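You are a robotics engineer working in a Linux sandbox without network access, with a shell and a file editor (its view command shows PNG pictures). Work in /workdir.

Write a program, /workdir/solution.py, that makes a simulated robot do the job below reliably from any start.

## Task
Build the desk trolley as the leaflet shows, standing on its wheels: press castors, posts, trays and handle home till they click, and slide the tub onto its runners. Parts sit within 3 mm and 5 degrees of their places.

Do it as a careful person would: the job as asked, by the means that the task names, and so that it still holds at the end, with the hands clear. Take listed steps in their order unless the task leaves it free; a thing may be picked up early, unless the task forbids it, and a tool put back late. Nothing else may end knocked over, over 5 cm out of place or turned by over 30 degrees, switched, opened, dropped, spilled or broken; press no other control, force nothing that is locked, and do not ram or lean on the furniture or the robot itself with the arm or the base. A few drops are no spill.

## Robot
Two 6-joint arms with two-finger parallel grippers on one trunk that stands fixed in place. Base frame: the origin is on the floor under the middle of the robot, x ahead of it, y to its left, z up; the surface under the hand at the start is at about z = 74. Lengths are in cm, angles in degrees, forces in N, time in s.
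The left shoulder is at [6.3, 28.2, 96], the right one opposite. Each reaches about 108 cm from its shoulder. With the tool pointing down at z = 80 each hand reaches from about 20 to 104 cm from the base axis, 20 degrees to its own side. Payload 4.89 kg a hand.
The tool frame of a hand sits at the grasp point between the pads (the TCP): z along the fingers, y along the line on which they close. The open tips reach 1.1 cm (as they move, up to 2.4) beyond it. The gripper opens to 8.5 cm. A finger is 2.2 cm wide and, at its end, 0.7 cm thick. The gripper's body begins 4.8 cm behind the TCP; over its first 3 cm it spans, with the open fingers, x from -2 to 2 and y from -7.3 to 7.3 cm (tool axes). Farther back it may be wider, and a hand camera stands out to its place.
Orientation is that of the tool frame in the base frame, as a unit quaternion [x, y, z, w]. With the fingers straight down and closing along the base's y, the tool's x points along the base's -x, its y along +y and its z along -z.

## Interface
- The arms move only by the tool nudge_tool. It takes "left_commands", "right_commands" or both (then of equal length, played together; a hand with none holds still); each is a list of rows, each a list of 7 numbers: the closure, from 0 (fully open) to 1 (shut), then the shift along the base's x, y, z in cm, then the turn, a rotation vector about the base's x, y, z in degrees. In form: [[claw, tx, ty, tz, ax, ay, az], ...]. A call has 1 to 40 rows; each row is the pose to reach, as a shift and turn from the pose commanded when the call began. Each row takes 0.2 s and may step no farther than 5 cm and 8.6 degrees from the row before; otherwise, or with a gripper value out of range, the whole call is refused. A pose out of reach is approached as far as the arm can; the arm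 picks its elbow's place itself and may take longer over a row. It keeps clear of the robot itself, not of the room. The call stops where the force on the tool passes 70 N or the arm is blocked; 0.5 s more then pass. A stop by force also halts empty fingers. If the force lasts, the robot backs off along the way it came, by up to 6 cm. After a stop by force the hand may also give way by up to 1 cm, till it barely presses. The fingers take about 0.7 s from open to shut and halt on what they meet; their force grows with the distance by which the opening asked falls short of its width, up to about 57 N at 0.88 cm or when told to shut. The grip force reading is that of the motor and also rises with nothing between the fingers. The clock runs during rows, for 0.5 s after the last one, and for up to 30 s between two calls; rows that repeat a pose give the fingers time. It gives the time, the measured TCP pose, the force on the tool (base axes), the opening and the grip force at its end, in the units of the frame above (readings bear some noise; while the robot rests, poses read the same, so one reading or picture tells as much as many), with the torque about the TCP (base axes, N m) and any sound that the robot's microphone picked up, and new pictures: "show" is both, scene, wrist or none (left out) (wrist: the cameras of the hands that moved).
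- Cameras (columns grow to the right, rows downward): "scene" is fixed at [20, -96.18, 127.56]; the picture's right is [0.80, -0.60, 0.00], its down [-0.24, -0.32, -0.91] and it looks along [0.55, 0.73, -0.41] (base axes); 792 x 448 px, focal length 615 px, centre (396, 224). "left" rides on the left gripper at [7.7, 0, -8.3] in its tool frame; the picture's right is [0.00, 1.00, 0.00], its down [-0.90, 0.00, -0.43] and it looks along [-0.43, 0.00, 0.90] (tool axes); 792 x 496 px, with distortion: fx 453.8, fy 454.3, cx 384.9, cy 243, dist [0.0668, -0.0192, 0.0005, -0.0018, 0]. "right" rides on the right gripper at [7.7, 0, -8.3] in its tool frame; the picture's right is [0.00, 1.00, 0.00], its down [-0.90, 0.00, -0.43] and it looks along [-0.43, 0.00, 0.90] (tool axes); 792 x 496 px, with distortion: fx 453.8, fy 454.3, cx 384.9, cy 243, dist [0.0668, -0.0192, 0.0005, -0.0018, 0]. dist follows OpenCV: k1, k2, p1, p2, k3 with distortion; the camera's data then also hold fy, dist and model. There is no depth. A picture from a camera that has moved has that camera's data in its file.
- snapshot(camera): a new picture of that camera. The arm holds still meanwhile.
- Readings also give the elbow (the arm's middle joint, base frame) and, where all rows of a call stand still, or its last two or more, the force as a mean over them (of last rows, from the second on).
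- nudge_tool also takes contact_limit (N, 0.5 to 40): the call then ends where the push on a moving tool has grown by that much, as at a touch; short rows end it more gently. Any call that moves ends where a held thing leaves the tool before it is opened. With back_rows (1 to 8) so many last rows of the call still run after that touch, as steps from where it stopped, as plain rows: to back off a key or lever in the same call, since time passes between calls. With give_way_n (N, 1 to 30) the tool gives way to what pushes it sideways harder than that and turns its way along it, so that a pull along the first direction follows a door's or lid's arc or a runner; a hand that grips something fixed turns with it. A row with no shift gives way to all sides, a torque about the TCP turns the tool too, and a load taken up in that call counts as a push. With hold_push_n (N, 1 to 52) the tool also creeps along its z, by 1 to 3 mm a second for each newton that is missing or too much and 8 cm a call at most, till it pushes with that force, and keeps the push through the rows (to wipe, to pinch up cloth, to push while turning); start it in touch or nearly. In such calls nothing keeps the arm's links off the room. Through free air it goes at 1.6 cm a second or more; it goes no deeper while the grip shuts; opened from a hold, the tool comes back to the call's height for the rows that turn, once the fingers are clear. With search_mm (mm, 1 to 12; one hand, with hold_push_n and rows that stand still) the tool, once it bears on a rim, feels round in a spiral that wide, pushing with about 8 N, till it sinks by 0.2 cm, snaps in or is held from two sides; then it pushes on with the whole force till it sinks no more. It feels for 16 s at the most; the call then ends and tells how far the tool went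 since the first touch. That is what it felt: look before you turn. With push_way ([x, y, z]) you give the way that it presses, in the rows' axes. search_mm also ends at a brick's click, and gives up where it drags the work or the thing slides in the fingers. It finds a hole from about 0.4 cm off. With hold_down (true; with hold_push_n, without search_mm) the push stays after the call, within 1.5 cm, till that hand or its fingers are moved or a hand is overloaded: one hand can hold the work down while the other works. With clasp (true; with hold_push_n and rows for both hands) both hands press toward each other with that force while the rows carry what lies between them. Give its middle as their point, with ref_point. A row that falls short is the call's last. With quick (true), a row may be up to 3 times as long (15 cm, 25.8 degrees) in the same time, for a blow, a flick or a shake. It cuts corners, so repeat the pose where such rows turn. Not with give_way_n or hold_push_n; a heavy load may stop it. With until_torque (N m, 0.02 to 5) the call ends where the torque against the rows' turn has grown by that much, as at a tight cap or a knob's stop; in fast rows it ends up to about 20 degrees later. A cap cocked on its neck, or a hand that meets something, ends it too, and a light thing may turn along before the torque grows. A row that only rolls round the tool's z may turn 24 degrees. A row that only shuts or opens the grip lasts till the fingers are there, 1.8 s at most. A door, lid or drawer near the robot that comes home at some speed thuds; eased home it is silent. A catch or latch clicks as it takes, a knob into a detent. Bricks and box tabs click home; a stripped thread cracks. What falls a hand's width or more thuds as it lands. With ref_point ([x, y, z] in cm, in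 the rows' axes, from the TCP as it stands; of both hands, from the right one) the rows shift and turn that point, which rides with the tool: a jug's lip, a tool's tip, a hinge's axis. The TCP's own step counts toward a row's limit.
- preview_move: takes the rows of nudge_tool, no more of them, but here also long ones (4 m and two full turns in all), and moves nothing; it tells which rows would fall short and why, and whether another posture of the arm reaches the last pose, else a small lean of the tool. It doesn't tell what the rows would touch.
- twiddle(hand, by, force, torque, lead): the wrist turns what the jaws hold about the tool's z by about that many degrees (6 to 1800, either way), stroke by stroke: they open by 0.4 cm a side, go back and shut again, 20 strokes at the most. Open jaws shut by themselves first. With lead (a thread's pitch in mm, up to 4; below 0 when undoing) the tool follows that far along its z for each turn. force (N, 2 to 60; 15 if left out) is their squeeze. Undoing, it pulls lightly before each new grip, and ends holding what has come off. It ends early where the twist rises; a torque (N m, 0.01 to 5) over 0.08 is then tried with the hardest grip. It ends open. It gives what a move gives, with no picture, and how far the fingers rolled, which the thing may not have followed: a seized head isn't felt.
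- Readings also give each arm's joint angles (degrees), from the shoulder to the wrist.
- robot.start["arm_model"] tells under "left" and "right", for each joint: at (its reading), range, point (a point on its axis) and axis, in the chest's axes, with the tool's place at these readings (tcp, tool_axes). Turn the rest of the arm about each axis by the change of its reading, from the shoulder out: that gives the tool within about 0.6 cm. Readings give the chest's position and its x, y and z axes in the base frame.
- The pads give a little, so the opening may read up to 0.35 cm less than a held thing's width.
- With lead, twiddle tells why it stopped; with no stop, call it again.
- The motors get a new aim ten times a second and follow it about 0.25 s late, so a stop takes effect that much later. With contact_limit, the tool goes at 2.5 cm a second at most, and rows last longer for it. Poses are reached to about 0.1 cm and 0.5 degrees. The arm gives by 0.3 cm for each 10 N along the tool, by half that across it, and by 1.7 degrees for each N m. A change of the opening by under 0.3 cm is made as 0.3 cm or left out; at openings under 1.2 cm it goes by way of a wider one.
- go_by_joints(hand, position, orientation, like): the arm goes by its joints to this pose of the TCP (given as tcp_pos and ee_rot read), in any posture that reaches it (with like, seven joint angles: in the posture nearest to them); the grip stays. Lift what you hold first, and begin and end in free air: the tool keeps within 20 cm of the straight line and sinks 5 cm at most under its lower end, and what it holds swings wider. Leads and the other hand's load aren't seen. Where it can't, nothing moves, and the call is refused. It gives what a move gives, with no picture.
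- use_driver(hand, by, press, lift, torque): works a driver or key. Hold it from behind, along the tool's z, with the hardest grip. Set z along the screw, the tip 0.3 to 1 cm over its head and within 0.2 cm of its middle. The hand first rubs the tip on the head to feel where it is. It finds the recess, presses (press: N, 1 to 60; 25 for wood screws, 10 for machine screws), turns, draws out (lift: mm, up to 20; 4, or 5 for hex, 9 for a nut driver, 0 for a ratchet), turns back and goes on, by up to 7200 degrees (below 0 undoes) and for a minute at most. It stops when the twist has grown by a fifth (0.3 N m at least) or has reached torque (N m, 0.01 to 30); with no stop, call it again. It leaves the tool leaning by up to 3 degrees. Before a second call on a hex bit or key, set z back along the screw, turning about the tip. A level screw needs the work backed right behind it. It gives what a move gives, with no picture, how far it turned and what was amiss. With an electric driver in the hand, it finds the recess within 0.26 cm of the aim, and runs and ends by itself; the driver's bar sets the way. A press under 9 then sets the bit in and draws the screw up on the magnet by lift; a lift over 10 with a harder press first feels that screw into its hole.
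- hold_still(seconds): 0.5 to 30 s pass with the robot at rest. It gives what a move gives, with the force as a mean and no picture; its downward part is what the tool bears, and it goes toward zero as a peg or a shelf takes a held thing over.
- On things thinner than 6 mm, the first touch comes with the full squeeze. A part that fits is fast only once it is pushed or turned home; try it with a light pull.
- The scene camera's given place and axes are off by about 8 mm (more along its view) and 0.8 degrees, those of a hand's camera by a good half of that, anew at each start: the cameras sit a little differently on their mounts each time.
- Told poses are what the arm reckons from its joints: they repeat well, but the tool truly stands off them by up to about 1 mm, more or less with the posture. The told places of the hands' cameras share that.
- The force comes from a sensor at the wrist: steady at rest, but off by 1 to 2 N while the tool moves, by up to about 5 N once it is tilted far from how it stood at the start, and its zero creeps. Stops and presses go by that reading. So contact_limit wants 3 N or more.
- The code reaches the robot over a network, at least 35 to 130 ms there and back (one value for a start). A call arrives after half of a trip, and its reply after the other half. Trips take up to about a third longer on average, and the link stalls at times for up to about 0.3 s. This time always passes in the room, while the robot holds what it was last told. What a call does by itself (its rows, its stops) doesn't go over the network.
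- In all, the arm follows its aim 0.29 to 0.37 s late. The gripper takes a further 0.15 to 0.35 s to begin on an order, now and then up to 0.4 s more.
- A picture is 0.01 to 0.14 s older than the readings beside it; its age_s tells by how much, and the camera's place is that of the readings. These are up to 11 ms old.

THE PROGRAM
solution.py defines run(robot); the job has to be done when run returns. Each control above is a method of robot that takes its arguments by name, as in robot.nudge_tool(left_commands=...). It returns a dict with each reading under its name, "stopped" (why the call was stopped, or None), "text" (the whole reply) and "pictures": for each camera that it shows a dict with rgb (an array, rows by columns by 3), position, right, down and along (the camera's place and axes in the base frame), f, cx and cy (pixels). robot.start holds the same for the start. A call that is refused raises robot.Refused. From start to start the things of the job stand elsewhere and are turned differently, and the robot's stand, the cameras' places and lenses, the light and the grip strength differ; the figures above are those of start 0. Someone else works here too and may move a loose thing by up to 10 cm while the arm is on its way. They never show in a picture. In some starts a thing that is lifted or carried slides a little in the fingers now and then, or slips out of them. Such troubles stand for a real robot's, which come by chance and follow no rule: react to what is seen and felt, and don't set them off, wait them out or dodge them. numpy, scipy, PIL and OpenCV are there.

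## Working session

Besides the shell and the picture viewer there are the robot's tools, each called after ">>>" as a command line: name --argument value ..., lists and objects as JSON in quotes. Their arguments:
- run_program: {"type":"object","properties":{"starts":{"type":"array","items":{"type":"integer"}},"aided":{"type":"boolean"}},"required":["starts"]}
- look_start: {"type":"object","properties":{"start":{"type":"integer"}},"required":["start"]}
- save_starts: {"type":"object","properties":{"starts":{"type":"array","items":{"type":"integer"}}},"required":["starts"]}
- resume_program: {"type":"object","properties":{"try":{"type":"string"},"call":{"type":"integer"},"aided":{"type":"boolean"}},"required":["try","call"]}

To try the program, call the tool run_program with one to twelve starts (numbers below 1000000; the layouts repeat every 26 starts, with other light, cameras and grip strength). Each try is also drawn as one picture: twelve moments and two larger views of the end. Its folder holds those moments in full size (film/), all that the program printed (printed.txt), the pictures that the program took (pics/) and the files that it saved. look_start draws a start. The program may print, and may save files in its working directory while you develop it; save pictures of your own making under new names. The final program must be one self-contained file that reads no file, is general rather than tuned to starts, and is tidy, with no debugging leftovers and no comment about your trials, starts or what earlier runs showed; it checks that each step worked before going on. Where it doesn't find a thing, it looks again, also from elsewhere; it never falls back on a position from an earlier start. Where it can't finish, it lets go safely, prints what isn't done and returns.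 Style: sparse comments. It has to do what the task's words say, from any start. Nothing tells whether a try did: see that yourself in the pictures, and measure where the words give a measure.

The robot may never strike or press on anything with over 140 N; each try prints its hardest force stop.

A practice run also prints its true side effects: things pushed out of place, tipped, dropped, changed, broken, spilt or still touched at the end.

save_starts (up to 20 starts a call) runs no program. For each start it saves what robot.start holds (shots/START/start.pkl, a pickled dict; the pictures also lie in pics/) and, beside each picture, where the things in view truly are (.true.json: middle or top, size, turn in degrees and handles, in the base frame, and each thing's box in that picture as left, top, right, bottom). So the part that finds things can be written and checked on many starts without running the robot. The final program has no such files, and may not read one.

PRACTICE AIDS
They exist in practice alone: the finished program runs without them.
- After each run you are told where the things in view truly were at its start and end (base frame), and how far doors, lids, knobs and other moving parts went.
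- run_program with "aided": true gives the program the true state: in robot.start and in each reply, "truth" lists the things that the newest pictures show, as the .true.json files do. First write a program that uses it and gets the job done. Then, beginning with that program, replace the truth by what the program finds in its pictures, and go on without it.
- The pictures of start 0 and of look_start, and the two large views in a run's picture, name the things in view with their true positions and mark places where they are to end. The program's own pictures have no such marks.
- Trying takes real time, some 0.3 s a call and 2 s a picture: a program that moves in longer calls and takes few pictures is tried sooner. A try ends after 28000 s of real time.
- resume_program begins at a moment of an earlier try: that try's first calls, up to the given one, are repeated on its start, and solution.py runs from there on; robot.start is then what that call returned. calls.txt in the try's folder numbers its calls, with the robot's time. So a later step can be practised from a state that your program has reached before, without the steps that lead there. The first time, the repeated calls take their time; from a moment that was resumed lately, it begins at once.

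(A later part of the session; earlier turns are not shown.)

```bash
cd /workdir; awk 'length>120 {print FILENAME":"FNR": "length": "$0}' src/*.py | sed 's/src\///' | cut -c1-190
```

```text
a_geom.py:119: 129:     return [pose(cv2.Rodrigues(t * swing)[0] @ A[:3, :3], A[:3, 3] + t * (B[:3, 3] - A[:3, 3])) for t in np.arange(1, n + 1) / n]
b_shape.py:79: 129:             found += [(*((a + b) / 2 + t * unit(b - a)), r) for t in np.linspace(-inner, inner, 1 + int(np.ceil(2 * inner / r)))]
b_shape.py:91: 121:             cos = ((ra + (rb - ra) * up / np.linalg.norm(b - a, axis=1)) / (np.linalg.norm(off, axis=1) + 1e-9))[:, None]
c_kin.py:72: 125:             T[:, :3, :3] = Rotation.from_rotvec(t * np.radians(turn_vector(B[:3, :3] @ A[:3, :3].T))).as_matrix() @ A[:3, :3]
d_vision.py:123: 125:     """How the picture changes across the shape's edges, by half pixels. With colours, only its outline against that mask."""
d_vision.py:205: 127:                     rest = list(others) + [(f.shape, f.T) for f in fits if f is not fit and view in getattr(f, "views", views)]
d_vision.py:269: 122:     """Fits a part and the trolley to each other. All but the first views may shift a little, as the arms' readings do."""
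e_parts.py:81: 128:             s.box((flange - 0.03) * (out - along) + under + 0.02 * Z, mouth * out + (flange - 0.03) * along + top - 0.02 * Z, 0)
e_parts.py:83: 131:             for size, z, inward, r in ((flange, top, -Z - out, 0.08), (flange, under, Z - out, 0.08), (mouth, top, out - Z, 0.05)):
f_robot.py:5: 121: KNUCKLES = np.array([(0, 5.7, -8.5, 1.2), (0, -5.7, -8.5, 1.2), (0, 0, -12.8, 4.0), (0, 0, -9, 4.0), (8, 0, -9.8, -2.2)])
f_robot.py:137: 121:                 row = np.concatenate([[arm.claw], T[:3, 3] - arm.aim[:3, 3], turn_vector(T[:3, :3] @ arm.aim[:3, :3].T)])
f_robot.py:199: 122:         """How near the arm comes to the things, for each pose; -99 where it can't be had. With no width: as it is now."""
f_robot.py:258: 129:             wanted = lambda ends: np.minimum(2.0, np.minimum(*(np.clip(c, -1, 2) - 0.25 + 0.12 * d for c, d in zip(ends, near))))
g_find.py:47: 121:     free = (x > table.edge - 0.4) & (y > table.sides[0] + 1) & (y < table.sides[1] - 1) & (x < min(table.edge + 55, 114))
g_find.py:199: 121:     return [resting(tray.shape, T @ side) for T in ends for side in (UPSIDE_DOWN, np.eye(4))[:1 + (tray.name != "base")]]
g_find.py:288: 127:             left, middle, right = (cv2.filter2D(edge, -1, line / line.sum(), borderType=cv2.BORDER_CONSTANT) for line in lines)
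g_find.py:322: 123:     rows = [(z * Z, 0 * Z, STEEL, 2.0) for z in (-0.9, -0.6, -0.3, 0.15)] + [(z * Z, 0 * Z, DARK, 2.0) for z in (0.6, 0.9)]
g_find.py:380: 136:     chosen = distinct([castor_at(CASTOR_RESTS[k], centres[scores[k].argmax()]) for k in np.argsort(-scores.max(1))[:80]], 5, np.inf, 25)
h_look.py:123: 129:             spots += search(views, trolley, body[::2], trolley.middle[:2], 22, spun([side[:3, :3]], 5)[:36], (0,), 2, trays, 0.6)
i_grasp.py:44: 126:             for grasp in fan((POST - below) * Z, turn(Z, spin) @ Y, (30, 20, 40, 50, 58), (0, 0.8, 1.6, 2.3), 2.0, 3.6, cost)]
i_grasp.py:52: 124:             for z in (4, 2.3, 5.8, 0.9, 7.4, -0.2, 8.6) for lean in (0, 20, -20, 40, -40, 55) if -0.3 < z - lean / 50 < 8.7]
i_grasp.py:56: 121:     return fan(np.array(point), closing, (10, -5, 25, -20, 35, -35, 45), (1.7, 2.1, 2.5), WALL, 3.0, cost, fussy=1 / 120)
i_grasp.py:67: 128:             for grasp in fan(BAR + y * Y, turn(Y, roll) @ X, leans, depths, 1.58, 3.4, abs(y) / 8, turn(Y, roll) @ -Z, 1 / 120)]
i_grasp.py:72: 125:     return [grasp for side in (np.eye(3), MIRROR) for spot, width in ((LEG[0] - 0.6 * Z, 2.02), ((LEG[1] + LEG[2]) / 2, 1.6))
i_grasp.py:88: 130:     return [Grasp(jaws(point - (0.7 + 1.1 * abs(np.sin(np.radians(lean)))) * way, turn(Z, spin) @ Y, lean, fingertip(width), way),
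i_grasp.py:96: 124:     return [Grasp(inv(post.T) @ jaws(post.middle + by * along + 0.2 * way + (1.7 + 1.1 * abs(np.sin(np.radians(lean)))) * Z,
i_grasp.py:105: 129:         yield jaws(1.4 * Z - TUB_WALL * way - 1.1 * (cos * way + sin * Z), side * way[1], 0, fingertip(4.5), sin * way - cos * Z)
i_grasp.py:111: 121:           "tub": [grasp for k in (1, -1) for x in (0, 2, -2) for grasp in wall_grasps((x, k * 5.9, 2.4), Y, abs(x) / 6)]}
i_grasp.py:138: 129:                     room = self.clearance(arm, poses + [shifted(T, up * Z) for up in (1.5, 4)], things, grasp.opening, 1.0).min()
i_grasp.py:201: 126:         spread = [0.3, 0.3, 0.1, 1, 1, 3] if thing.name == "castor" or self.other(arm).load else [0.4, 0.4, 0.08, 0.3, 0.3, 2]
i_grasp.py:236: 127:         """Poses for the load on free spots of the table, the easiest first. A post lies or stands, the rest lies as before."""
i_grasp.py:251: 122:             cost += apart(tools[0], arm.T)[1] / 300 + np.maximum(4.5 - gap, 0) ** 2 / 5 + self.whim * self.random.random()
i_grasp.py:270: 129:         fits = lambda grasp: min((giving.distance(apply(T, balls[:, :3]), 3) - balls[:, 3]).min() for T in grasp.run_up(grasp.T))
i_grasp.py:271: 132:         plans = [self.choose(thing, [grasp], goals, [taker], held=True) for grasp in grasps if grasp.cost < 0.4 and fits(grasp) > 1]
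i_grasp.py:274: 130:         places[:, :3, 3] = self.random.uniform((self.table.edge + 10, -45, 84), (self.table.edge + 22, 30, 112), (len(places), 3))
i_grasp.py:317: 138:         found = lambda by: refit(views, fit.at(swung(thing.T, turn(arm.T[:3, 1], by), apply(thing.T, pivot))), bodies(self.things, thing))
j_job.py:48: 132:         thing = min(strays or self.parts(name), key=lambda thing: effort(thing) + math.dist(thing.middle, self.trolley.middle) / 40)
j_job.py:72: 126:         apron = Thing("apron", Shape().box((self.table.edge - 8, -99, TABLE - 1), (self.table.edge, 99, TABLE), 0), np.eye(4))
j_job.py:91: 128:         if not (self.upright and thing.middle[2] < TABLE + 4 and self.move_trolley(lambda T: gap(self.trolley, T) > now + 2.5)):
j_job.py:105: 123:                 if self.rub(post, rubs(post, way), straight(post.T, shifted(post.T, 1.8 * way), 0.3) if rolling else path):
j_job.py:162: 128:         """Dips the load into its seat; where it meets the rim, again a little aside. Wide parts tilt, so they get less push."""
j_job.py:187: 121:         """Presses a point of a seated part with the shut fingertips; with holds, the other hand steadies the trolley."""
j_job.py:284: 124:         seen = lambda: adjust([self.look(arm)], [self.trolley.fit(LYING)], FINE, others=bodies(self.things, self.trolley)).T
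j_job.py:411: 141:         sites = [(abs(dx - depths[0]) / 5 + abs(dy) / 20 + abs(yaw) / 25, flat(self.table.edge + dx, y + dy, TABLE + WHEELS_HIGH, end + yaw))
j_job.py:412: 125:                  for dx in depths for dy in (0, -3, 3, -6, 6, -10, 10) for yaw in (0, 10, -10, 20, -20) for end in (90, -90)]
j_job.py:469: 129:         lane = Thing("lane", Shape().box((self.table.edge, y - 13, TABLE), (self.table.edge + 60, y + 13, TABLE + 9)), np.eye(4))
j_job.py:490: 129:         return self.carry_base([Grasp(self.deck @ grasp.T, WALL, grasp.opening, grasp.cost) for grasp in GRASPS["shelf"]], sites)
j_job.py:568: 126:         return [f"{count} x {name}" for name, count in self.wanted.items() if count] + ["pushing the tub in"] * bool(self.tub)
```

```bash
cd /workdir; cat src/b_shape.py src/c_kin.py src/e_parts.py
```

```text
# ---------------------------------------------------------------- shapes

def portions(counts):
    """For items cut into so many pieces: each piece's item, and its middle from 0 to 1."""
    counts = counts.astype(int)
    k = np.repeat(np.arange(len(counts)), counts)
    return k, ((np.arange(len(k)) - (np.cumsum(counts) - counts)[k] + 0.5) / counts[k])[:, None]


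class Shape:
    """A union of boxes and rods, with the edges that a camera sees of it."""

    def __init__(self):
        self.boxes, self.rods, self.lines, self.rings, self.tubes = [], [], [], [], []

    def box(self, lo, hi, edges=1.0):
        lo, hi = np.minimum(lo, hi).astype(float), np.maximum(lo, hi).astype(float)
        self.boxes.append(((lo + hi) / 2, (hi - lo) / 2))
        corners = np.array(list(itertools.product(*zip(lo, hi))))
        if edges:
            for i, j in itertools.combinations(range(8), 2):
                if i ^ j in (1, 2, 4):
                    self.line(corners[i], corners[j], edges)
        return self

    def rod(self, a, b, r, edges=1.0, caps=(1.0, 1.0), r_end=None):
        a, b = np.array(a, float), np.array(b, float)
        r_end = r if r_end is None else r_end
        self.rods.append((a, b, min(r, r_end)))
        if edges:
            self.tubes.append((a, b, r, r_end, edges, np.zeros(3)))
        for centre, radius, weight in ((a, r, caps[0]), (b, r_end, caps[1])):
            if weight:
                self.ring(centre, b - a, radius, weight)
        return self

    def rounded(self, a, b, inward, r, weight=1.0, crease=0.2):
        """An edge from a to b that is rounded off; inward is the sum of its faces' inward normals."""
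        self.tubes.append((a + r * inward, b + r * inward, r, r, weight, inward))
        return self.line(a + 0.3 * r * inward, b + 0.3 * r * inward, crease) if crease else self

    def line(self, a, b, weight=1.0):
        self.lines.append((np.array(a, float), np.array(b, float), weight))
        return self

    def ring(self, centre, axis, r, weight=1.0):
        self.rings.append((np.array(centre, float), across(axis), r, weight))
        return self

    def add(self, other, by):
        self.boxes += [(centre + by, half) for centre, half in other.boxes]
        self.rings += [(centre + by, *rest) for centre, *rest in other.rings]
        for kind in ("rods", "lines", "tubes"):
            getattr(self, kind).extend((a + by, b + by, *rest) for a, b, *rest in getattr(other, kind))
        return self

    def bounds(self, R=np.eye(3)):
        ends = [R @ centre + k * np.abs(R) @ half for centre, half in self.boxes for k in (-1, 1)]
        for a, b, r in self.rods:
            ends += [R @ p + k * r * np.sqrt(1.0001 - (R @ unit(b - a)) ** 2) for p in (a, b) for k in (-1, 1)]
        return np.min(ends, 0), np.max(ends, 0)

    def middle(self):
        return np.mean(self.bounds(), 0)

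    def balls(self, least=0.3):
        """Rows of x, y, z, radius that together fill the shape."""
        found = []
        for centre, half in self.boxes:
            r = max(half.min(), least)
            inner = np.maximum(half - r, 0)
            grid = [np.linspace(-h, h, 1 + int(np.ceil(1.3 * h / r))) for h in inner]
            found += [(*(centre + p), r) for p in itertools.product(*grid)]
        for a, b, r in self.rods:
            length = np.linalg.norm(b - a)
            inner = max(length / 2 - 0.7 * r, 0)
            found += [(*((a + b) / 2 + t * unit(b - a)), r) for t in np.linspace(-inner, inner, 1 + int(np.ceil(2 * inner / r)))]
        return np.array(found)

    def edges(self, eye, step):
        """Points, tangents and weights of the edges that are in sight from eye."""
        found = []
        lines = [np.array(k) for k in zip(*self.lines)] or [np.zeros((0, 3)), np.zeros((0, 3)), np.zeros(0)]
        if self.tubes:
            a, b, ra, rb, weight, inward = (np.array(k) for k in zip(*self.tubes))
            axis = unit(b - a)
            up = ((eye - a) * axis).sum(1)
            off = eye - a - axis * up[:, None]
            cos = ((ra + (rb - ra) * up / np.linalg.norm(b - a, axis=1)) / (np.linalg.norm(off, axis=1) + 1e-9))[:, None]
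            for side in (-1, 1):
                n = unit(off) * cos + side * np.cross(axis, unit(off)) * np.sqrt(np.maximum(1 - cos * cos, 0))
                new = a + ra[:, None] * n, b + rb[:, None] * n, weight
                outside = (np.abs(cos[:, 0]) < 0.95) & (((n + 0.47 * inward) * inward).sum(1) <= 0)
                lines = [np.concatenate([old, k[outside]]) for old, k in zip(lines, new)]
        a, b, weight = lines
        k, t = portions(np.maximum(1, np.linalg.norm(b - a, axis=1) / step))
        found.append((a[k] + (b - a)[k] * t, unit(b - a)[k], weight[k]))
        if self.rings:
            centre, R, r, weight = (np.array(k) for k in zip(*self.rings))
            k, t = portions(np.maximum(14, 2 * np.pi * r / step))
            cos, sin = np.cos(2 * np.pi * t), np.sin(2 * np.pi * t)
            found.append((centre[k] + r[k, None] * (cos * R[k, :, 0] + sin * R[k, :, 1]),
                          cos * R[k, :, 1] - sin * R[k, :, 0], weight[k]))
        P, along, weight = (np.concatenate(k) for k in zip(*found))
        seen = ~self.hides(eye, P + 0.04 * unit(eye - P), -0.02)
        return P[seen], along[seen], weight[seen]

    def hides(self, eye, P, grow=0.0):
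        """Whether the shape lies between eye and each point."""
        D = np.ascontiguousarray((P - eye).T) + 1e-9
        hit = np.zeros(len(P), bool)
        for centre, half in self.boxes:
            t0, t1 = (centre - half - grow - eye)[:, None] / D, (centre + half + grow - eye)[:, None] / D
            enter, leave = np.minimum(t0, t1).max(0), np.maximum(t0, t1).min(0)
            hit |= (enter < leave) & (enter < 1) & (leave > 0)
        squares = (D * D).sum(0)
        for a, b, r in self.rods:
            length, o = math.dist(a, b), eye - a
            axis = (b - a) / length
            da, oa = axis @ D + 1e-12, o @ axis
            A, B = squares - da * da + 1e-9, o @ D - oa * da
            disc = B * B - A * (o @ o - oa * oa - (r + grow) ** 2)
            near = np.nonzero(disc > 0)[0]
            if len(near):
                A, B, da, root = A[near], B[near], da[near], np.sqrt(disc[near])
                t0, t1 = (-grow - oa) / da, (length + grow - oa) / da
                enter = np.maximum((-B - root) / A, np.minimum(t0, t1))
                leave = np.minimum((-B + root) / A, np.maximum(t0, t1))
                hit[near] |= (enter < leave) & (enter < 1) & (leave > 0)
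        return hit

    def distance(self, P):
        """Signed distance of each point from the shape."""
        best = np.full(len(P), np.inf)
        parts = [np.abs(P - centre) - half for centre, half in self.boxes]
        for a, b, r in self.rods:
            length, axis = np.linalg.norm(b - a), unit(b - a)
            h = (P - a) @ axis
            radial = np.linalg.norm(P - a - h[:, None] * axis, axis=1)
            parts.append(np.column_stack([radial - r, np.abs(h - length / 2) - length / 2]))
        for q in parts:
            best = np.minimum(best, np.linalg.norm(np.maximum(q, 0), axis=1) + np.minimum(q.max(1), 0))
        return best

# ---------------------------------------------------------------- the arms' joints

SHOULDER = np.array([6.0, -42.0, 96.0])
UPPER_ARM, FOREARM, WRIST_SIDE, WRIST_LINK, TOOL_LENGTH = 42.5, 39.2, 13.4, 10.0, 24.2
JOINT_LOW = np.array([-165, -90, 14, -61, 12, -171.0])
JOINT_HIGH = np.array([165, 107, 159, 269, 155, 171.0])
LENS = pose(turn(Y, -25.4) @ turn(Z, 90), (7.68, 0, -8.29))


def mirrored(side, T):
    """The left arm is the right one's mirror image."""
    M = pose(MIRROR)
    return M @ T @ M if side > 0 else np.asarray(T)


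def turns(k, degrees):
    c, s = np.cos(np.radians(degrees)), np.sin(np.radians(degrees))
    R = np.tile(np.eye(3), (len(c), 1, 1))
    i, j = (k + 1) % 3, (k + 2) % 3
    R[:, i, i], R[:, i, j], R[:, j, i], R[:, j, j] = c, -s, s, c
    return R


def joints(side, poses):
    """Joint angles for tool poses; a pose out of reach gives the stretched arm."""
    T = mirrored(side, np.asarray(poses))
    w = T[:, :3, 3] - TOOL_LENGTH * T[:, :3, 2] - SHOULDER
    rho = np.maximum(np.hypot(w[:, 0], w[:, 1]), WRIST_SIDE + 0.1)
    pan = np.degrees(np.arctan2(w[:, 1], w[:, 0]) - np.arcsin(WRIST_SIDE / rho))
    M = turns(2, -pan) @ T[:, :3, :3] @ DOWN
    pitch = np.arctan2(M[:, 0, 2], M[:, 2, 2])
    r = np.sqrt(rho ** 2 - WRIST_SIDE ** 2) - WRIST_LINK * np.cos(pitch)
    z = w[:, 2] + WRIST_LINK * np.sin(pitch)
    elbow = np.arccos(np.clip((r * r + z * z - UPPER_ARM ** 2 - FOREARM ** 2) / (2 * UPPER_ARM * FOREARM), -1, 1))
    lift = np.arctan2(r, z) - np.arctan2(FOREARM * np.sin(elbow), UPPER_ARM + FOREARM * np.cos(elbow))
    rest = [lift, elbow, lift + elbow - pitch, np.arccos(np.clip(-M[:, 1, 2], -1, 1)),
            -np.arctan2(M[:, 1, 0], M[:, 1, 1])]
    return np.column_stack([pan, np.degrees(rest).T])


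def leeway(q):
    """Degrees to the nearest joint limit; below 0 where the pose can't be had."""
    return np.minimum(q - JOINT_LOW, JOINT_HIGH - q).min(-1)


def skeleton(side, q):
    """Tool poses, and the corners of the arm from the shoulder to the wrist, for joint angles."""
    a, b = np.radians(q[:, 1]), np.radians(q[:, 1] + q[:, 2])
    pan, pitch = turns(2, q[:, 0]), turns(1, q[:, 1] + q[:, 2] - q[:, 3])
    elbow = UPPER_ARM * np.column_stack([np.sin(a), 0 * a, np.cos(a)])
    end = elbow + FOREARM * np.column_stack([np.sin(b), 0 * b, np.cos(b)])
    side_step = WRIST_SIDE * Y
    points = np.stack([0 * elbow + side_step, elbow + side_step, elbow, end, end + side_step,
                       end + side_step + WRIST_LINK * pitch[:, :, 0]], 1)
    points = points @ pan.transpose(0, 2, 1) + SHOULDER
    T = np.tile(np.eye(4), (len(q), 1, 1))
    T[:, :3, :3] = pan @ pitch @ turns(0, 90 - q[:, 4]) @ DOWN @ turns(2, q[:, 5])
    T[:, :3, 3] = points[:, -1] + TOOL_LENGTH * T[:, :3, 2]
    return mirrored(side, T), points * (1, -side, 1)


def course(side, A, B, step):
    """Poses on a straight line from A to B, turning the way that the joints allow."""
    qa, qb = joints(side, [A, B])
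    far, bent = apart(A, B)
    plain = bent < 25 and abs(qb[5] - qa[5]) < 120
    n = int(max(1, np.ceil(far / step), np.ceil(bent / 6.5)))
    while True:
        t = np.linspace(0, 1, n + 1)[:, None]
        T = skeleton(side, qa + (qb - qa) * t)[0]
        if plain:
            T[:, :3, :3] = Rotation.from_rotvec(t * np.radians(turn_vector(B[:3, :3] @ A[:3, :3].T))).as_matrix() @ A[:3, :3]
        T[:, :3, 3] = A[:3, 3] + (B[:3, 3] - A[:3, 3]) * t
        T[0], T[-1] = A, B
        worst = max(apart(*pair)[1] for pair in zip(T, T[1:]))
        if worst < 7:
            return T[1:]
        n = int(np.ceil(n * worst / 6.5))


def leaning(yaw, lean=0.0):
    """Tool axes with the fingers down, then leant toward yaw; the camera is on the other side."""
    return turn(Z, yaw) @ turn(Y, -lean) @ DOWN


def sighting(point, distance, yaw, pitch, roll=0.0):
    """The tool pose whose camera has the point in view, clear of the fingers."""
    axes = turn(Z, yaw) @ turn(Y, -pitch) @ turn(Z, roll)
    R = axes @ turn(Y, 25.4 - 5) @ DOWN
    return pose(R, point + axes[:, 2] * distance - R @ LENS[:3, 3])
# ---------------------------------------------------------------- the parts

CORNERS = np.array([(9.2, 5.7, 0), (9.2, -5.7, 0), (-9.2, -5.7, 0), (-9.2, 5.7, 0)])
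WALL_X, WALL_Y, WALL, RIM, FLOOR = 10.34, 6.85, 0.64, 2.6, 0.55
STUB, RUNNER = 1.32, 1.1
STEM, WHEEL, WHEEL_WIDTH = 1.1, 1.425, 2.68
AXLE = np.array([0.885, 0, 2.34])
POST, SPIGOT, TIER = 8.55, 1.15, 10.11
WHEELS_HIGH = STUB + AXLE[2] + WHEEL
BAR = np.array([2.37, 0, 4.71])
TUB_RIM, TUB_WALL, TUB_HANGS, TUB_SAG = 3.6, 5.84, 0.55, 4.3


def tray_shape(kind):
    """A tray, open side up, from the middle of its underside."""
    s = Shape().box((0.3 - WALL_X, 0.3 - WALL_Y, 0.03), (WALL_X - 0.3, WALL_Y - 0.3, FLOOR), 0)
    for k in (-1, 1):
        for out, far, along in ((k * X, WALL_X, 4.15 * Y), (k * Y, WALL_Y, 7.65 * X)):
            foot, top = far * out, (RIM - 0.03) * Z
            s.box(foot + 0.03 * (Z - out) - 1.08 * along, foot - (WALL - 0.03) * out + top - 0.03 * Z + 1.08 * along, 0)
            for edge, inward in ((foot, Z - out), (foot + top, -Z - out), (foot + top - WALL * out, out - Z)):
                s.rounded(edge - along, edge + along, inward, 0.12)
            s.line(foot - WALL * out + FLOOR * Z - along, foot - WALL * out + FLOOR * Z + along, 0.2)
        if kind == "top":
            s.box((k * 7.1, -6.2, 0), (k * 6.8, 6.2, -RUNNER), 0.5)
            s.box((k * 6.8, -6.2, -0.8), (k * 5.98, 6.2, -RUNNER), 0.5)
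    for c in CORNERS:
        s.rod(c, c + RIM * Z, 1.43, caps=(0, 0)).ring(c, Z, 1.42).ring(c + RIM * Z, Z, 1.41)
        if kind != "top" or c[0] > 0:
            s.ring(c + RIM * Z, Z, 0.8, 3)
        if kind == "base":
            s.rod(c, c - STUB * Z, 0.82, caps=(0.3, 1)).ring(c - STUB * Z, Z, 0.384, 3)
        else:
            s.ring(c, Z, 1.0, 2)
    return s


@functools.cache
def castor_shape():
    """From the seat of its collar, with the stem toward -z."""
    s = Shape().rod(-STEM * Z, 0 * Z, 0.38, 3, (1, 0)).rod(0 * Z, 0.34 * Z, 0.735, 2)
    s.rod(0.34 * Z, 1.3 * Z, 0.69, 3, (0, 0), r_end=0.6)
    s.rod(AXLE - 1.33 * Y, AXLE + 1.33 * Y, WHEEL, caps=(1.5, 1.5))
    s.rod((0.92, -1.32, 2.22), (0.92, 1.32, 2.22), 1.52, caps=(0.3, 0.3))
    return s.ring(AXLE - 1.33 * Y, Y, 0.956, 2).ring(AXLE + 1.33 * Y, Y, 0.956, 2)


@functools.cache
def post_shape():
    """From its shoulder, with the spigot toward -z."""
    s = Shape().rod(0 * Z, POST * Z, 1.01, caps=(1, 0)).rod(-SPIGOT * Z, 0 * Z, 0.8, caps=(1, 0))
    return s.ring(POST * Z, Z, 0.98).ring(POST * Z, Z, 0.8, 2)


def about_axle(degrees):
    return swung(np.eye(4), turn(Y, degrees), AXLE)


LEG = np.array([(0, 5.7, 1.1), (0, 5.7, 2.19), (1.41, 5.7, 3.99), (2.13, 5.26, 4.53), (2.37, 4.44, 4.71)])


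@functools.cache
def handle_shape():
    """From between the seats of its collars, with the pegs toward -z, leaning toward +x."""
    s = Shape().rod(LEG[-1], LEG[-1] @ MIRROR, 0.8, caps=(0, 0))
    for leg in (LEG, LEG @ MIRROR):
        seat = leg[0] * (1, 1, 0)
        s.rod(seat, leg[0], 1.02, caps=(1, 0.5)).rod(seat - 1.13 * Z, seat, 0.8, caps=(1, 0))
        for a, b in zip(leg, leg[1:]):
            s.rod(a, b, 0.8, caps=(0, 0))
    return s


@functools.cache
def tub_shape(rim=1.0):
    """From the middle of its underside; the flanges toward +-x ride on the runners. rim weighs their edges."""
    s, top, under = Shape().box((-5.35, -5.3, 0.03), (5.35, 5.3, 0.5), 0), TUB_RIM * Z, (TUB_RIM - 0.23) * Z
    flange, mouth, body = np.array([(6.6, 6.2, 0), (5.69, 5.64, 0), (5.89, TUB_WALL, 0)])
    for k in (-1, 1):
        for out, along in ((k * X, Y), (k * Y, X)):
            s.box((flange - 0.03) * (out - along) + under + 0.02 * Z, mouth * out + (flange - 0.03) * along + top - 0.02 * Z, 0)
            s.box((body - 0.03) * out - (body - 1.0) * along + 0.5 * Z, mouth * out + (body - 1.0) * along + under, 0)
            for size, z, inward, r in ((flange, top, -Z - out, 0.08), (flange, under, Z - out, 0.08), (mouth, top, out - Z, 0.05)):
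                s.rounded(size * (out - along) + z, size * (out + along) + z, inward, r, rim, 0)
            s.rounded(body * (out - 0.82 * along), body * (out + 0.82 * along), Z - out, 0.56, 2, 0)
        for out in np.array([(k, -1, 0), (k, 1, 0)]):
            s.rounded(body * out + 0.5 * Z, body * out + under, -out, 1.08, 3, 0)
            s.box((body - 1.2) * out + 0.3 * Z, (body - 0.36) * out + under, 0)
    return s


def fingertip(width):
    """How far the tips reach beyond the TCP at this opening."""
    return 2.35 - 5.7 * (1 - np.sqrt(1 - (max(width / 2 - 0.55, 0) / 5.7) ** 2))


@functools.cache
def hand_shape(width, camera=True):
    s, tip, gap = Shape(), fingertip(width), width / 2
    for k in (-1, 1):
        s.box((-1.1, k * gap, tip - 3.75), (1.1, k * (gap + 0.7), tip))
        s.box((-0.7, k * (gap + 0.5), tip - 3.75), (0.7, k * (gap + 1.35), tip - 0.6))
        s.box((-1.4, k * (gap + 0.1), tip - 5.6), (1.4, k * (gap + 2.8), tip - 3.7))
        s.rod((0, k * (gap + 2.0), tip - 4.8), (0, k * (4.9 + 0.08 * width), -7.2 - 0.25 * width), 1.2)
        s.rod((0, k * (gap + 0.9), tip - 5.0), (0, k * 1.3, -8), 1.1)
    s.box((-2, -4.2, -10.5), (2, 4.2, -4.9)).rod(-22 * Z, -10 * Z, 4.0).box((-5.4, -1.7, -12), (-2.9, 1.7, -8.2))
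    if camera:
        s.box((6.0, -1.9, -11.7), (10.1, 1.9, -7.8)).rod((3.5, 0, -12.3), (7.5, 0, -10.3), 0.9)
    return s


@functools.cache
def filling(shape, least):
    return shape.balls(least)


class Thing:
    def __init__(self, name, shape, T=None, colours=(CREAM,)):
        self.name, self.T, self.colours = name, T, colours
        self.reshape(shape)

    def reshape(self, shape):
        self.shape, self.bounds = shape, shape.bounds()
        self.crate = Shape().box(*self.bounds, 0)

    @property
    def balls(self):
        return filling(self.shape, 0.5)

    @property
    def core(self):
        return filling(self.shape, 0.8)[:, :3]

    @property
    def body(self):
        return self.shape, self.T

    @property
    def middle(self):
        return apply(self.T, (self.bounds[0] + self.bounds[1]) / 2)

    def corners(self, grow=0.0):
        return apply(self.T, list(itertools.product(*zip(self.bounds[0] - grow, self.bounds[1] + grow))))

    def fit(self, spread, **more):
        return Fit(self.shape, self.T, spread, self.colours, **more)

    def distance(self, P, within=np.inf):
        """Signed distances; those beyond within are only bounded from below."""
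        P = apply(inv(self.T), P)
        d = np.maximum(self.bounds[0] - P, P - self.bounds[1]).max(-1)
        near = d < within
        if near.any():
            d[near] = self.shape.distance(P[near])
        return d
```

```bash
cd /workdir; sed -n 1,149p src/d_vision.py; sed -n 276,291p src/d_vision.py; sed -n 313,412p src/g_find.py; sed -n 26,64p src/i_grasp.py
```

```text
# ---------------------------------------------------------------- pictures

OTHER, BLUE, CREAM, WOOD, BLACK, GREY, HIDDEN = range(7)


class Camera:
    """What is known of one hand camera: its error on the mount, and its colour cast."""

    def __init__(self):
        self.error = np.eye(4)
        self.cast = None


def told_pose(picture):
    U, _, Vt = np.linalg.svd(np.column_stack([picture[k] for k in ("right", "down", "along")]))
    return pose(U @ Vt, picture["position"])


class View:
    """One picture, with what hides parts of it as (shape, pose) pairs."""

    def __init__(self, picture, camera, screens=()):
        self.camera, self.screens = camera, list(screens)
        self.told = told_pose(picture)
        self.f = np.array([picture["f"], picture.get("fy", picture["f"])])
        self.centre = np.array([picture["cx"], picture["cy"]])
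        self.dist = np.array(picture.get("dist", np.zeros(5)), float)
        self.rgb = np.array(picture["rgb"], np.uint8)
        self.size = np.array(self.rgb.shape[1::-1])
        self.label = self._classify(cv2.GaussianBlur(self.rgb.astype(np.float32), (0, 0), 1.0))
        self._shown = None, None

    def _classify(self, rgb):
        r, g, b = np.moveaxis(np.log(rgb + 4), 2, 0)
        warm, green, light = r - b, g - (r + b) / 2, rgb.mean(2)
        table = (warm < -0.35) & (np.abs(green) < 0.18) & (light > 35)
        if table.mean() > 0.08:
            self.camera.cast = np.median(warm[table]) + 0.63, np.median(green[table]) - 0.04
        cast = self.camera.cast or (0.0, 0.0)
        warm, green = warm - cast[0], green - cast[1]
        level = np.median(light[table]) if table.mean() > 0.08 else np.percentile(light, 60)
        label = np.full(light.shape, OTHER, np.uint8)
        plain = np.abs(green - 0.05) < 0.2
        label[plain & (np.abs(warm) < 0.33)] = GREY
        label[plain & (warm < -0.3)] = BLUE
        label[(warm > 0.1) & (warm < 0.62) & (green > 0.19 * warm) & (green < 0.3)] = CREAM
        label[(warm > 0.42) & (green <= 0.19 * warm) & (green > -0.1)] = WOOD
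        label[(light < 0.62 * level) & (np.abs(warm + 0.02) < 0.26) & (np.abs(green) < 0.11)] = BLACK
        return label

    @property
    def T(self):
        return self.told @ self.camera.error

    @property
    def eye(self):
        return self.T[:3, 3]

    @functools.lru_cache(10)
    def image(self, colours):
        """The smoothed picture or, with colours, their mask."""
        if not colours:
            return cv2.GaussianBlur(self.rgb.astype(np.float32), (0, 0), 0.7)
        worth = [1 if kind in colours else 0.5 * (kind == GREY and CREAM in colours) for kind in range(HIDDEN)]
        return cv2.GaussianBlur(np.float32(worth)[self.label], (0, 0), 1.2)

    def project(self, P):
        back = inv(self.T).astype(P.dtype)
        x, y, depth = back[:3, :3] @ P.T + back[:3, 3:]
        depth = np.maximum(depth, 1e-3)
        x, y = (x / depth).clip(-1.5, 1.5), (y / depth).clip(-1.5, 1.5)
        r2 = x * x + y * y
        (k1, k2, p1, p2, k3), (fx, fy), (cx, cy) = self.dist.tolist(), self.f.tolist(), self.centre.tolist()
        near = np.minimum(r2, 1.6)
        gain = 1 + near * (k1 + near * (k2 + near * k3)) + 2 * p1 * y + 2 * p2 * x
        return np.column_stack([(x * gain + p2 * r2) * fx + cx, (y * gain + p1 * r2) * fy + cy])

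    def rays(self, uv):
        K = np.array([[self.f[0], 0, self.centre[0]], [0, self.f[1], self.centre[1]], [0, 0, 1]])
        xy = cv2.undistortPoints(np.array(uv, float).reshape(-1, 1, 2), K, self.dist).reshape(-1, 2)
        return np.column_stack([xy, np.ones(len(xy))]) @ self.T[:3, :3].T

    def on_plane(self, uv, z):
        d = self.rays(uv)
        return self.eye + d * ((z - self.eye[2]) / d[:, 2:])

    def within(self, uv, margin=3):
        u, v = uv.T
        return (u > margin) & (v > margin) & (u < self.size[0] - 1 - margin) & (v < self.size[1] - 1 - margin)

    def shown(self):
        """The labels, with the hands blanked out."""
        if self._shown[0] is not self.camera.error:
            w, h = self.size // 8
            ends = self.eye + 70 * self.rays(np.mgrid[:h, :w][::-1].reshape(2, -1).T * 8 + 3.5)
            hidden = np.zeros(len(ends), bool)
            for shape, T in self.screens:
                hidden |= shape.hides(apply(inv(T), self.eye), apply(inv(T), ends), 0.3)
            hidden = np.kron(hidden.reshape(h, w), np.ones((8, 8), bool))
            label = self.label.copy()
            label[:8 * h, :8 * w][hidden] = HIDDEN
            self._shown = self.camera.error, label
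        return self._shown[1]

    def sees(self, P, others=()):
        seen = self.within(self.project(P))
        for shape, T in self.screens + list(others):
            back = inv(T)
            seen[seen] = ~shape.hides(apply(back, self.eye), apply(back, P[seen]))
        return seen


def sample(image, uv):
    shape = uv.shape[:-1]
    uv = uv.reshape(-1, 2).astype(np.float32)
    uv = np.concatenate([uv, np.zeros((-len(uv) % 1000 or 1000 * (len(uv) == 0), 2), np.float32)])
    out = cv2.remap(image, uv.reshape(-1, 1000, 2), None, cv2.INTER_LINEAR, borderMode=cv2.BORDER_REPLICATE)
    return out.reshape(len(uv), -1)[:int(np.prod(shape))].reshape(shape + image.shape[2:])


def edge_slopes(view, shape, T, reach, colours, others):
    """How the picture changes across the shape's edges, by half pixels. With colours, only its outline against that mask."""
    eye = apply(inv(T), view.eye)
    P, along, weight = shape.edges(eye, max(0.12, np.linalg.norm(eye) / 90))
    seen = view.sees(apply(T, P), others)
    P, along, weight = P[seen], along[seen], weight[seen]
    side = unit(np.cross(along, P - eye))
    if colours:
        near = [shape.hides(eye, eye + 3 * (P + 0.12 * k * side - eye)) for k in (-1, 1)]
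        side = side * np.where(near[0], 1, -1)[:, None]
        P, along, side, weight = (k[near[0] != near[1]] for k in (P, along, side, np.ones(len(P))))
    W = apply(T, P)
    uv = view.project(W)
    tangent = unit(view.project(apply(T, P + 0.01 * along)) - uv)
    normal = tangent[:, ::-1] * (1, -1)
    normal *= np.where(((view.project(apply(T, P + 0.01 * side)) - uv) * normal).sum(1) < 0, -1, 1)[:, None]
    s = np.arange(-reach - 1.5, reach + 1.75, 0.5)
    spots = uv[:, None] + s[:, None] * normal[:, None]
    profile = sum(sample(view.image(colours), spots + k * tangent[:, None]) for k in (-1.3, 0, 1.3)) / 3
    slope = profile[:, :-4] - profile[:, 4:]
    slope = slope / 0.2 if colours else np.linalg.norm(slope, axis=2) / (4 + 0.03 * profile[:, 2:-2].mean(2))
    before, middle, after = slope[:, :-2], slope[:, 1:-1], slope[:, 2:]
    peaks = np.where((middle >= before) & (middle > after) & (middle > 1), middle, 0)
    return P, normal, weight, peaks, s[3:-3] + 0.25 * (after - before) / np.maximum(2 * middle - before - after, 1e-6)


def match_edges(view, shape, T, reach, colours=None, others=()):
    """Pairs the shape's edges with the picture's."""
    adjust(views, fits, FINE, [Mount(view.camera, (0.2, 0.2, 0.2), 0.2) for view in views[pinned:]], others)
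    return fits


class Mount:
    """A camera's place on its mount, as something to adjust."""

    def __init__(self, camera, shifts=(0.6, 0.6, 1.0), degrees=0.7):
        self.camera = camera
        self.basis = np.diag([*shifts] + [np.radians(degrees)] * 3)
        self.gone = np.zeros(6)

    def step(self, x):
        move = self.basis @ x
        self.camera.error = self.camera.error @ pose(cv2.Rodrigues(move[3:])[0], move[:3])
        self.gone += x

DARK, LIGHT, STEEL = range(3)
AGREEMENT = np.array([[-0.5, -1.0, -0.7, -1.0, 1.0, -0.3, 0.0],
                      [0.3, -0.7, 0.5, 0.0, -1.0, 1.0, 0.0],
                      [0.7, -0.6, 0.4, 0.0, -1.0, 1.0, 0.0]], np.float32)


def castor_skin():
    """Points on a castor, with their normals (none on the stem), colours and weights."""
    rows = [(z * Z, 0 * Z, STEEL, 2.0) for z in (-0.9, -0.6, -0.3, 0.15)] + [(z * Z, 0 * Z, DARK, 2.0) for z in (0.6, 0.9)]
    for side, k in itertools.product((Y, -Y), range(12)):
        out = turn(Y, 30 * k) @ X
        rows += [(AXLE + 1.33 * side + 1.19 * out, side, LIGHT, 1.5), (AXLE + side + 1.45 * out, out, DARK, 1.0)]
    return [np.array(column) for column in zip(*rows)]


SKIN = castor_skin()
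CASTOR_RESTS = spun([turn(Y, tilt) for tilt in (52.3, 0, -85)] + [turn(X, tilt) for tilt in (-90, -66, 66, 90)], 10)


def castor_at(R, centre):
    return pose(R, centre - R @ AXLE)


def castor_likeness(views, rotations, centres, others):
    """For each rotation at each wheel centre: how well a castor's dark and light parts agree with the views."""
    points, normals, kinds, weights = SKIN
    out, N = (k @ rotations.transpose(0, 2, 1) for k in (points - AXLE, normals))
    middle = centres.mean(0, keepdims=True)
    total, count = np.zeros((len(rotations), len(centres))), np.full(len(centres), 0.5)
    for view in views:
        toward = unit(view.eye - middle[0])
        clear = (out @ toward > 0) | (np.linalg.norm(np.cross(out, toward), axis=2) > 1.8)
        facing = (weights * np.where(normals.any(1), np.clip(1.3 * N @ toward - 0.2, 0, 1), clear)).astype(np.float32)
        seen = np.nonzero(view.sees(centres + 1.5 * toward, others))[0]
        worth = np.pad(AGREEMENT[:, view.shown()], ((0, 0), (200, 200), (200, 200)))
        pixels = lambda uv: np.rint(uv).astype(int) @ (1, worth.shape[2])
        offsets = pixels((view.project(middle + out.reshape(-1, 3)) - view.project(middle)).clip(-199, 199))
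        at = pixels(view.project(centres[seen]).clip(0, view.size - 1) + 200)
        for k, (offset, weight) in enumerate(zip(offsets.reshape(facing.shape) + kinds * worth[0].size, facing)):
            total[k, seen] += weight[weight > 0] @ worth.ravel()[offset[weight > 0, None] + at]
        count[seen] += 1
    heights = np.array([R[2] @ AXLE - lowest(castor_shape(), R) for R in rotations])
    return total / count / 25 - 3 * np.maximum(TABLE + heights[:, None] - 0.2 - centres[:, 2], 0)


def sharing_wheel(T):
    """The ways in which a castor can rest with its wheel just so."""
    rivals = [castor_at(align(R[:, 1], np.sign(along) * T[:3, 1]) @ R, apply(T, AXLE))
              for R, along in zip(CASTOR_RESTS, CASTOR_RESTS[:, :, 1] @ T[:3, 1]) if abs(along) > 0.985]
    return np.array(distinct([T] + rivals, np.inf, np.inf, 7))


def fit_castor(views, xy, free, others, taken):
    """The castor that lies or stands near xy, clear of those taken."""
    castor = Thing("castor", castor_shape(), castor_at(np.eye(3), np.array([*xy, TABLE + 2.5])), (BLACK, GREY))
    views = best_views(views, castor, 5, others)
    steps = np.arange(-1.75, 1.8, 0.25)
    centres = np.array(list(itertools.product(steps, steps, np.arange(1.35, 4.4, 0.3)))) + (*xy, TABLE)
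    hits = sum(share(views, centres + 0.7 * way, castor.colours)[0] for way in (X, Y, Z, -X, -Y, -Z))
    hits *= free[tuple(cells(centres).T)]
    for other in taken:
        hits[other.distance(centres) < 0.9] = 0
    if not hits.any():
        return None
    centres = centres[np.argsort(-hits)[:min(800, (hits >= 0.7 * hits.max()).sum())]]
    scores = castor_likeness(views, CASTOR_RESTS, centres, others)
    chosen = distinct([castor_at(CASTOR_RESTS[k], centres[scores[k].argmax()]) for k in np.argsort(-scores.max(1))[:80]], 5, np.inf, 25)
    fit = castor.fit([0.4, 0.4, 0.2, 6, 6, 8], pivot=AXLE)
    tried = lambda T, plan: adjust(views, [fit.at(T)], plan, others=others)
    likeness = lambda T: castor_likeness(views, T[None, :3, :3], apply(T, [AXLE]), others).item()
    merit = lambda fit: fit.evidence + 40 * likeness(fit.T) - 12 * (fit.T[2, 0] > 0.9)
    best = max((tried(T, plan) for T in chosen for plan in (COARSE[2:], CLOSE)), key=merit)
    rivals = sharing_wheel(best.T)
    scores = castor_likeness(views, rivals[:, :3, :3], apply(best.T, [AXLE]), others)[:, 0]
    best = max([best] + [tried(T, FINE) for T in rivals[np.argsort(-scores)[:8]]], key=merit)
    twin = best.T @ swung(np.eye(4), turn(AXLE + 0.3 * Z, 180), AXLE)
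    return max((refit(views, fit.at(T), others, COARSE[2:]) for T in (best.T, twin)), key=merit)


def dark_spots(views, known, free, most):
    solid = [solidity(views, level(z), (BLACK,), (GREY,), known) for z in (1.6, 3.3, 4.3)]
    return peaks(free * np.maximum.reduce([cv2.filter2D(k, -1, disc(1.3)) for k in solid]), 0.2, 2.2, most)


def find_castors(views, known, free, most):
    taken = [thing for thing in known if thing.name in ("castor", "wheel")]
    found, doubtful = [], []
    clear = lambda xy, gap: all(math.dist(xy[:2], other.middle[:2]) > gap for other in found)
    for xy in dark_spots(views, known, free, most + 4):
        if len(found) < most and clear(xy, 1.8):
            fit = fit_castor(views, xy, free, bodies(known + found), taken + found)
            if fit and fit.score > TRUSTED:
                (found if fit.score > 0.6 else doubtful).append(Thing("castor", castor_shape(), fit.T, fit.colours))
    for castor in doubtful:
        if len(found) < most and clear(castor.middle, 2.4):
            found.append(castor)
    return found


def castor_grasps():
    grasps = []
    for side, depth, opening in itertools.product((Y, -Y), (1.3, 1.8, 2.3), (4.2, 3.4)):
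        later = [(abs(lean - 25) / 80, jaws(AXLE, side, lean, depth)) for lean in (25, 10, 40, -10, -25)]
        grasps += [Grasp(jaws(AXLE, side, lean, depth), WHEEL_WIDTH, opening, 0.6 * depth - 0.4 * opening + 0.9, later)
                   for lean in range(0, 360, 12)]
    leans = [side * lean for lean in range(35, 126, 10) for side in (1, -1)]
    grasps += fan(AXLE + 0.05 * X, X, leans, (1.2, 1.7, 2.2), 3.1, 4.6, 1.0, fussy=0)
    for z, spin in itertools.product((0, -0.5), (0, 65, 90, 115)):
        grasps += fan(z * Z, turn(Z, spin) @ Y, leans, (1.6, 1.9), 1.45, 2.4, 1.5, fussy=0)
    return grasps


def post_grasps():
    """By the upper end, for pressing it in."""
    return [grasp for spin in range(0, 180, 15) for below, cost in ((1.2, 0), (2.6, 0.5))
            for grasp in fan((POST - below) * Z, turn(Z, spin) @ Y, (30, 20, 40, 50, 58), (0, 0.8, 1.6, 2.3), 2.0, 3.6, cost)]


def cross_grasps():
    """Across a post that lies with its x axis down, for taking it out of a tight spot."""
    return [Grasp(jaws(z * Z, k * turn(Z, spin) @ Y, k * (90 + lean), 1.6 + abs(lean) / 62), 2.0, opening,
                  2.4 - opening / 2 + abs(z - 4) / 8)
            for k, spin, opening in itertools.product((1, -1), (0, 10, -10, 22, -22), (3.4, 2.7))
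            for z in (4, 2.3, 5.8, 0.9, 7.4, -0.2, 8.6) for lean in (0, 20, -20, 40, -40, 55) if -0.3 < z - lean / 50 < 8.7]


def wall_grasps(point, closing, cost=0.0):
    return fan(np.array(point), closing, (10, -5, 25, -20, 35, -35, 45), (1.7, 2.1, 2.5), WALL, 3.0, cost, fussy=1 / 120)


def tray_grasps():
    long = [((x, k * (WALL_Y - WALL / 2), 1.4), Y, abs(x) / 15) for k in (1, -1) for x in (-5, -2.5, 0, 2.5, 5)]
    short = [((k * (WALL_X - WALL / 2), y, 1.4), X, 1.0) for k in (1, -1) for y in (-1.5, 0, 1.5)]
    return [grasp for spot in long + short for grasp in wall_grasps(*spot)]
```

```bash
cd /workdir; ls; wc -l src/*.py; awk 'length>120 {print FILENAME": "FNR": "length}' src/*.py | wc -l; cat dev/b.sh; cat dev/ed.py
```

```text
dev
pics
runs
shots
solution.py
src
start0
tmp
   119 src/a_geom.py
   146 src/b_shape.py
    90 src/c_kin.py
   291 src/d_vision.py
   155 src/e_parts.py
   298 src/f_robot.py
   410 src/g_find.py
   272 src/h_look.py
   334 src/i_grasp.py
   580 src/j_job.py
  2695 total
48
#!/bin/bash
# dev build: all of src plus the given extra files
cd /workdir; python3 - "$@" <<'PY'
import sys,glob
parts=[open(f).read().strip('\n') for f in sorted(glob.glob('src/[a-z]_*.py'))+sys.argv[1:]]
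open('solution.py','w').write('\n\n\n'.join(parts)+'\n')
PY
python3 -m py_compile solution.py && rm -rf __pycache__
def sub(f,a,b,n=1):
    f=f if '/' in f else __import__('glob').glob(f'/workdir/src/{f}_*.py')[0]
    s=open(f).read(); assert s.count(a)>=1,(f,a); open(f,'w').write(s.replace(a,b) if n==0 else s.replace(a,b,n))
def between(f,a,b,new):
    f=f if '/' in f else __import__('glob').glob(f'/workdir/src/{f}_*.py')[0]
    s=open(f).read(); i=s.index(a); j=s.index(b,i+1); open(f,'w').write(s[:i]+new+s[j:])
```

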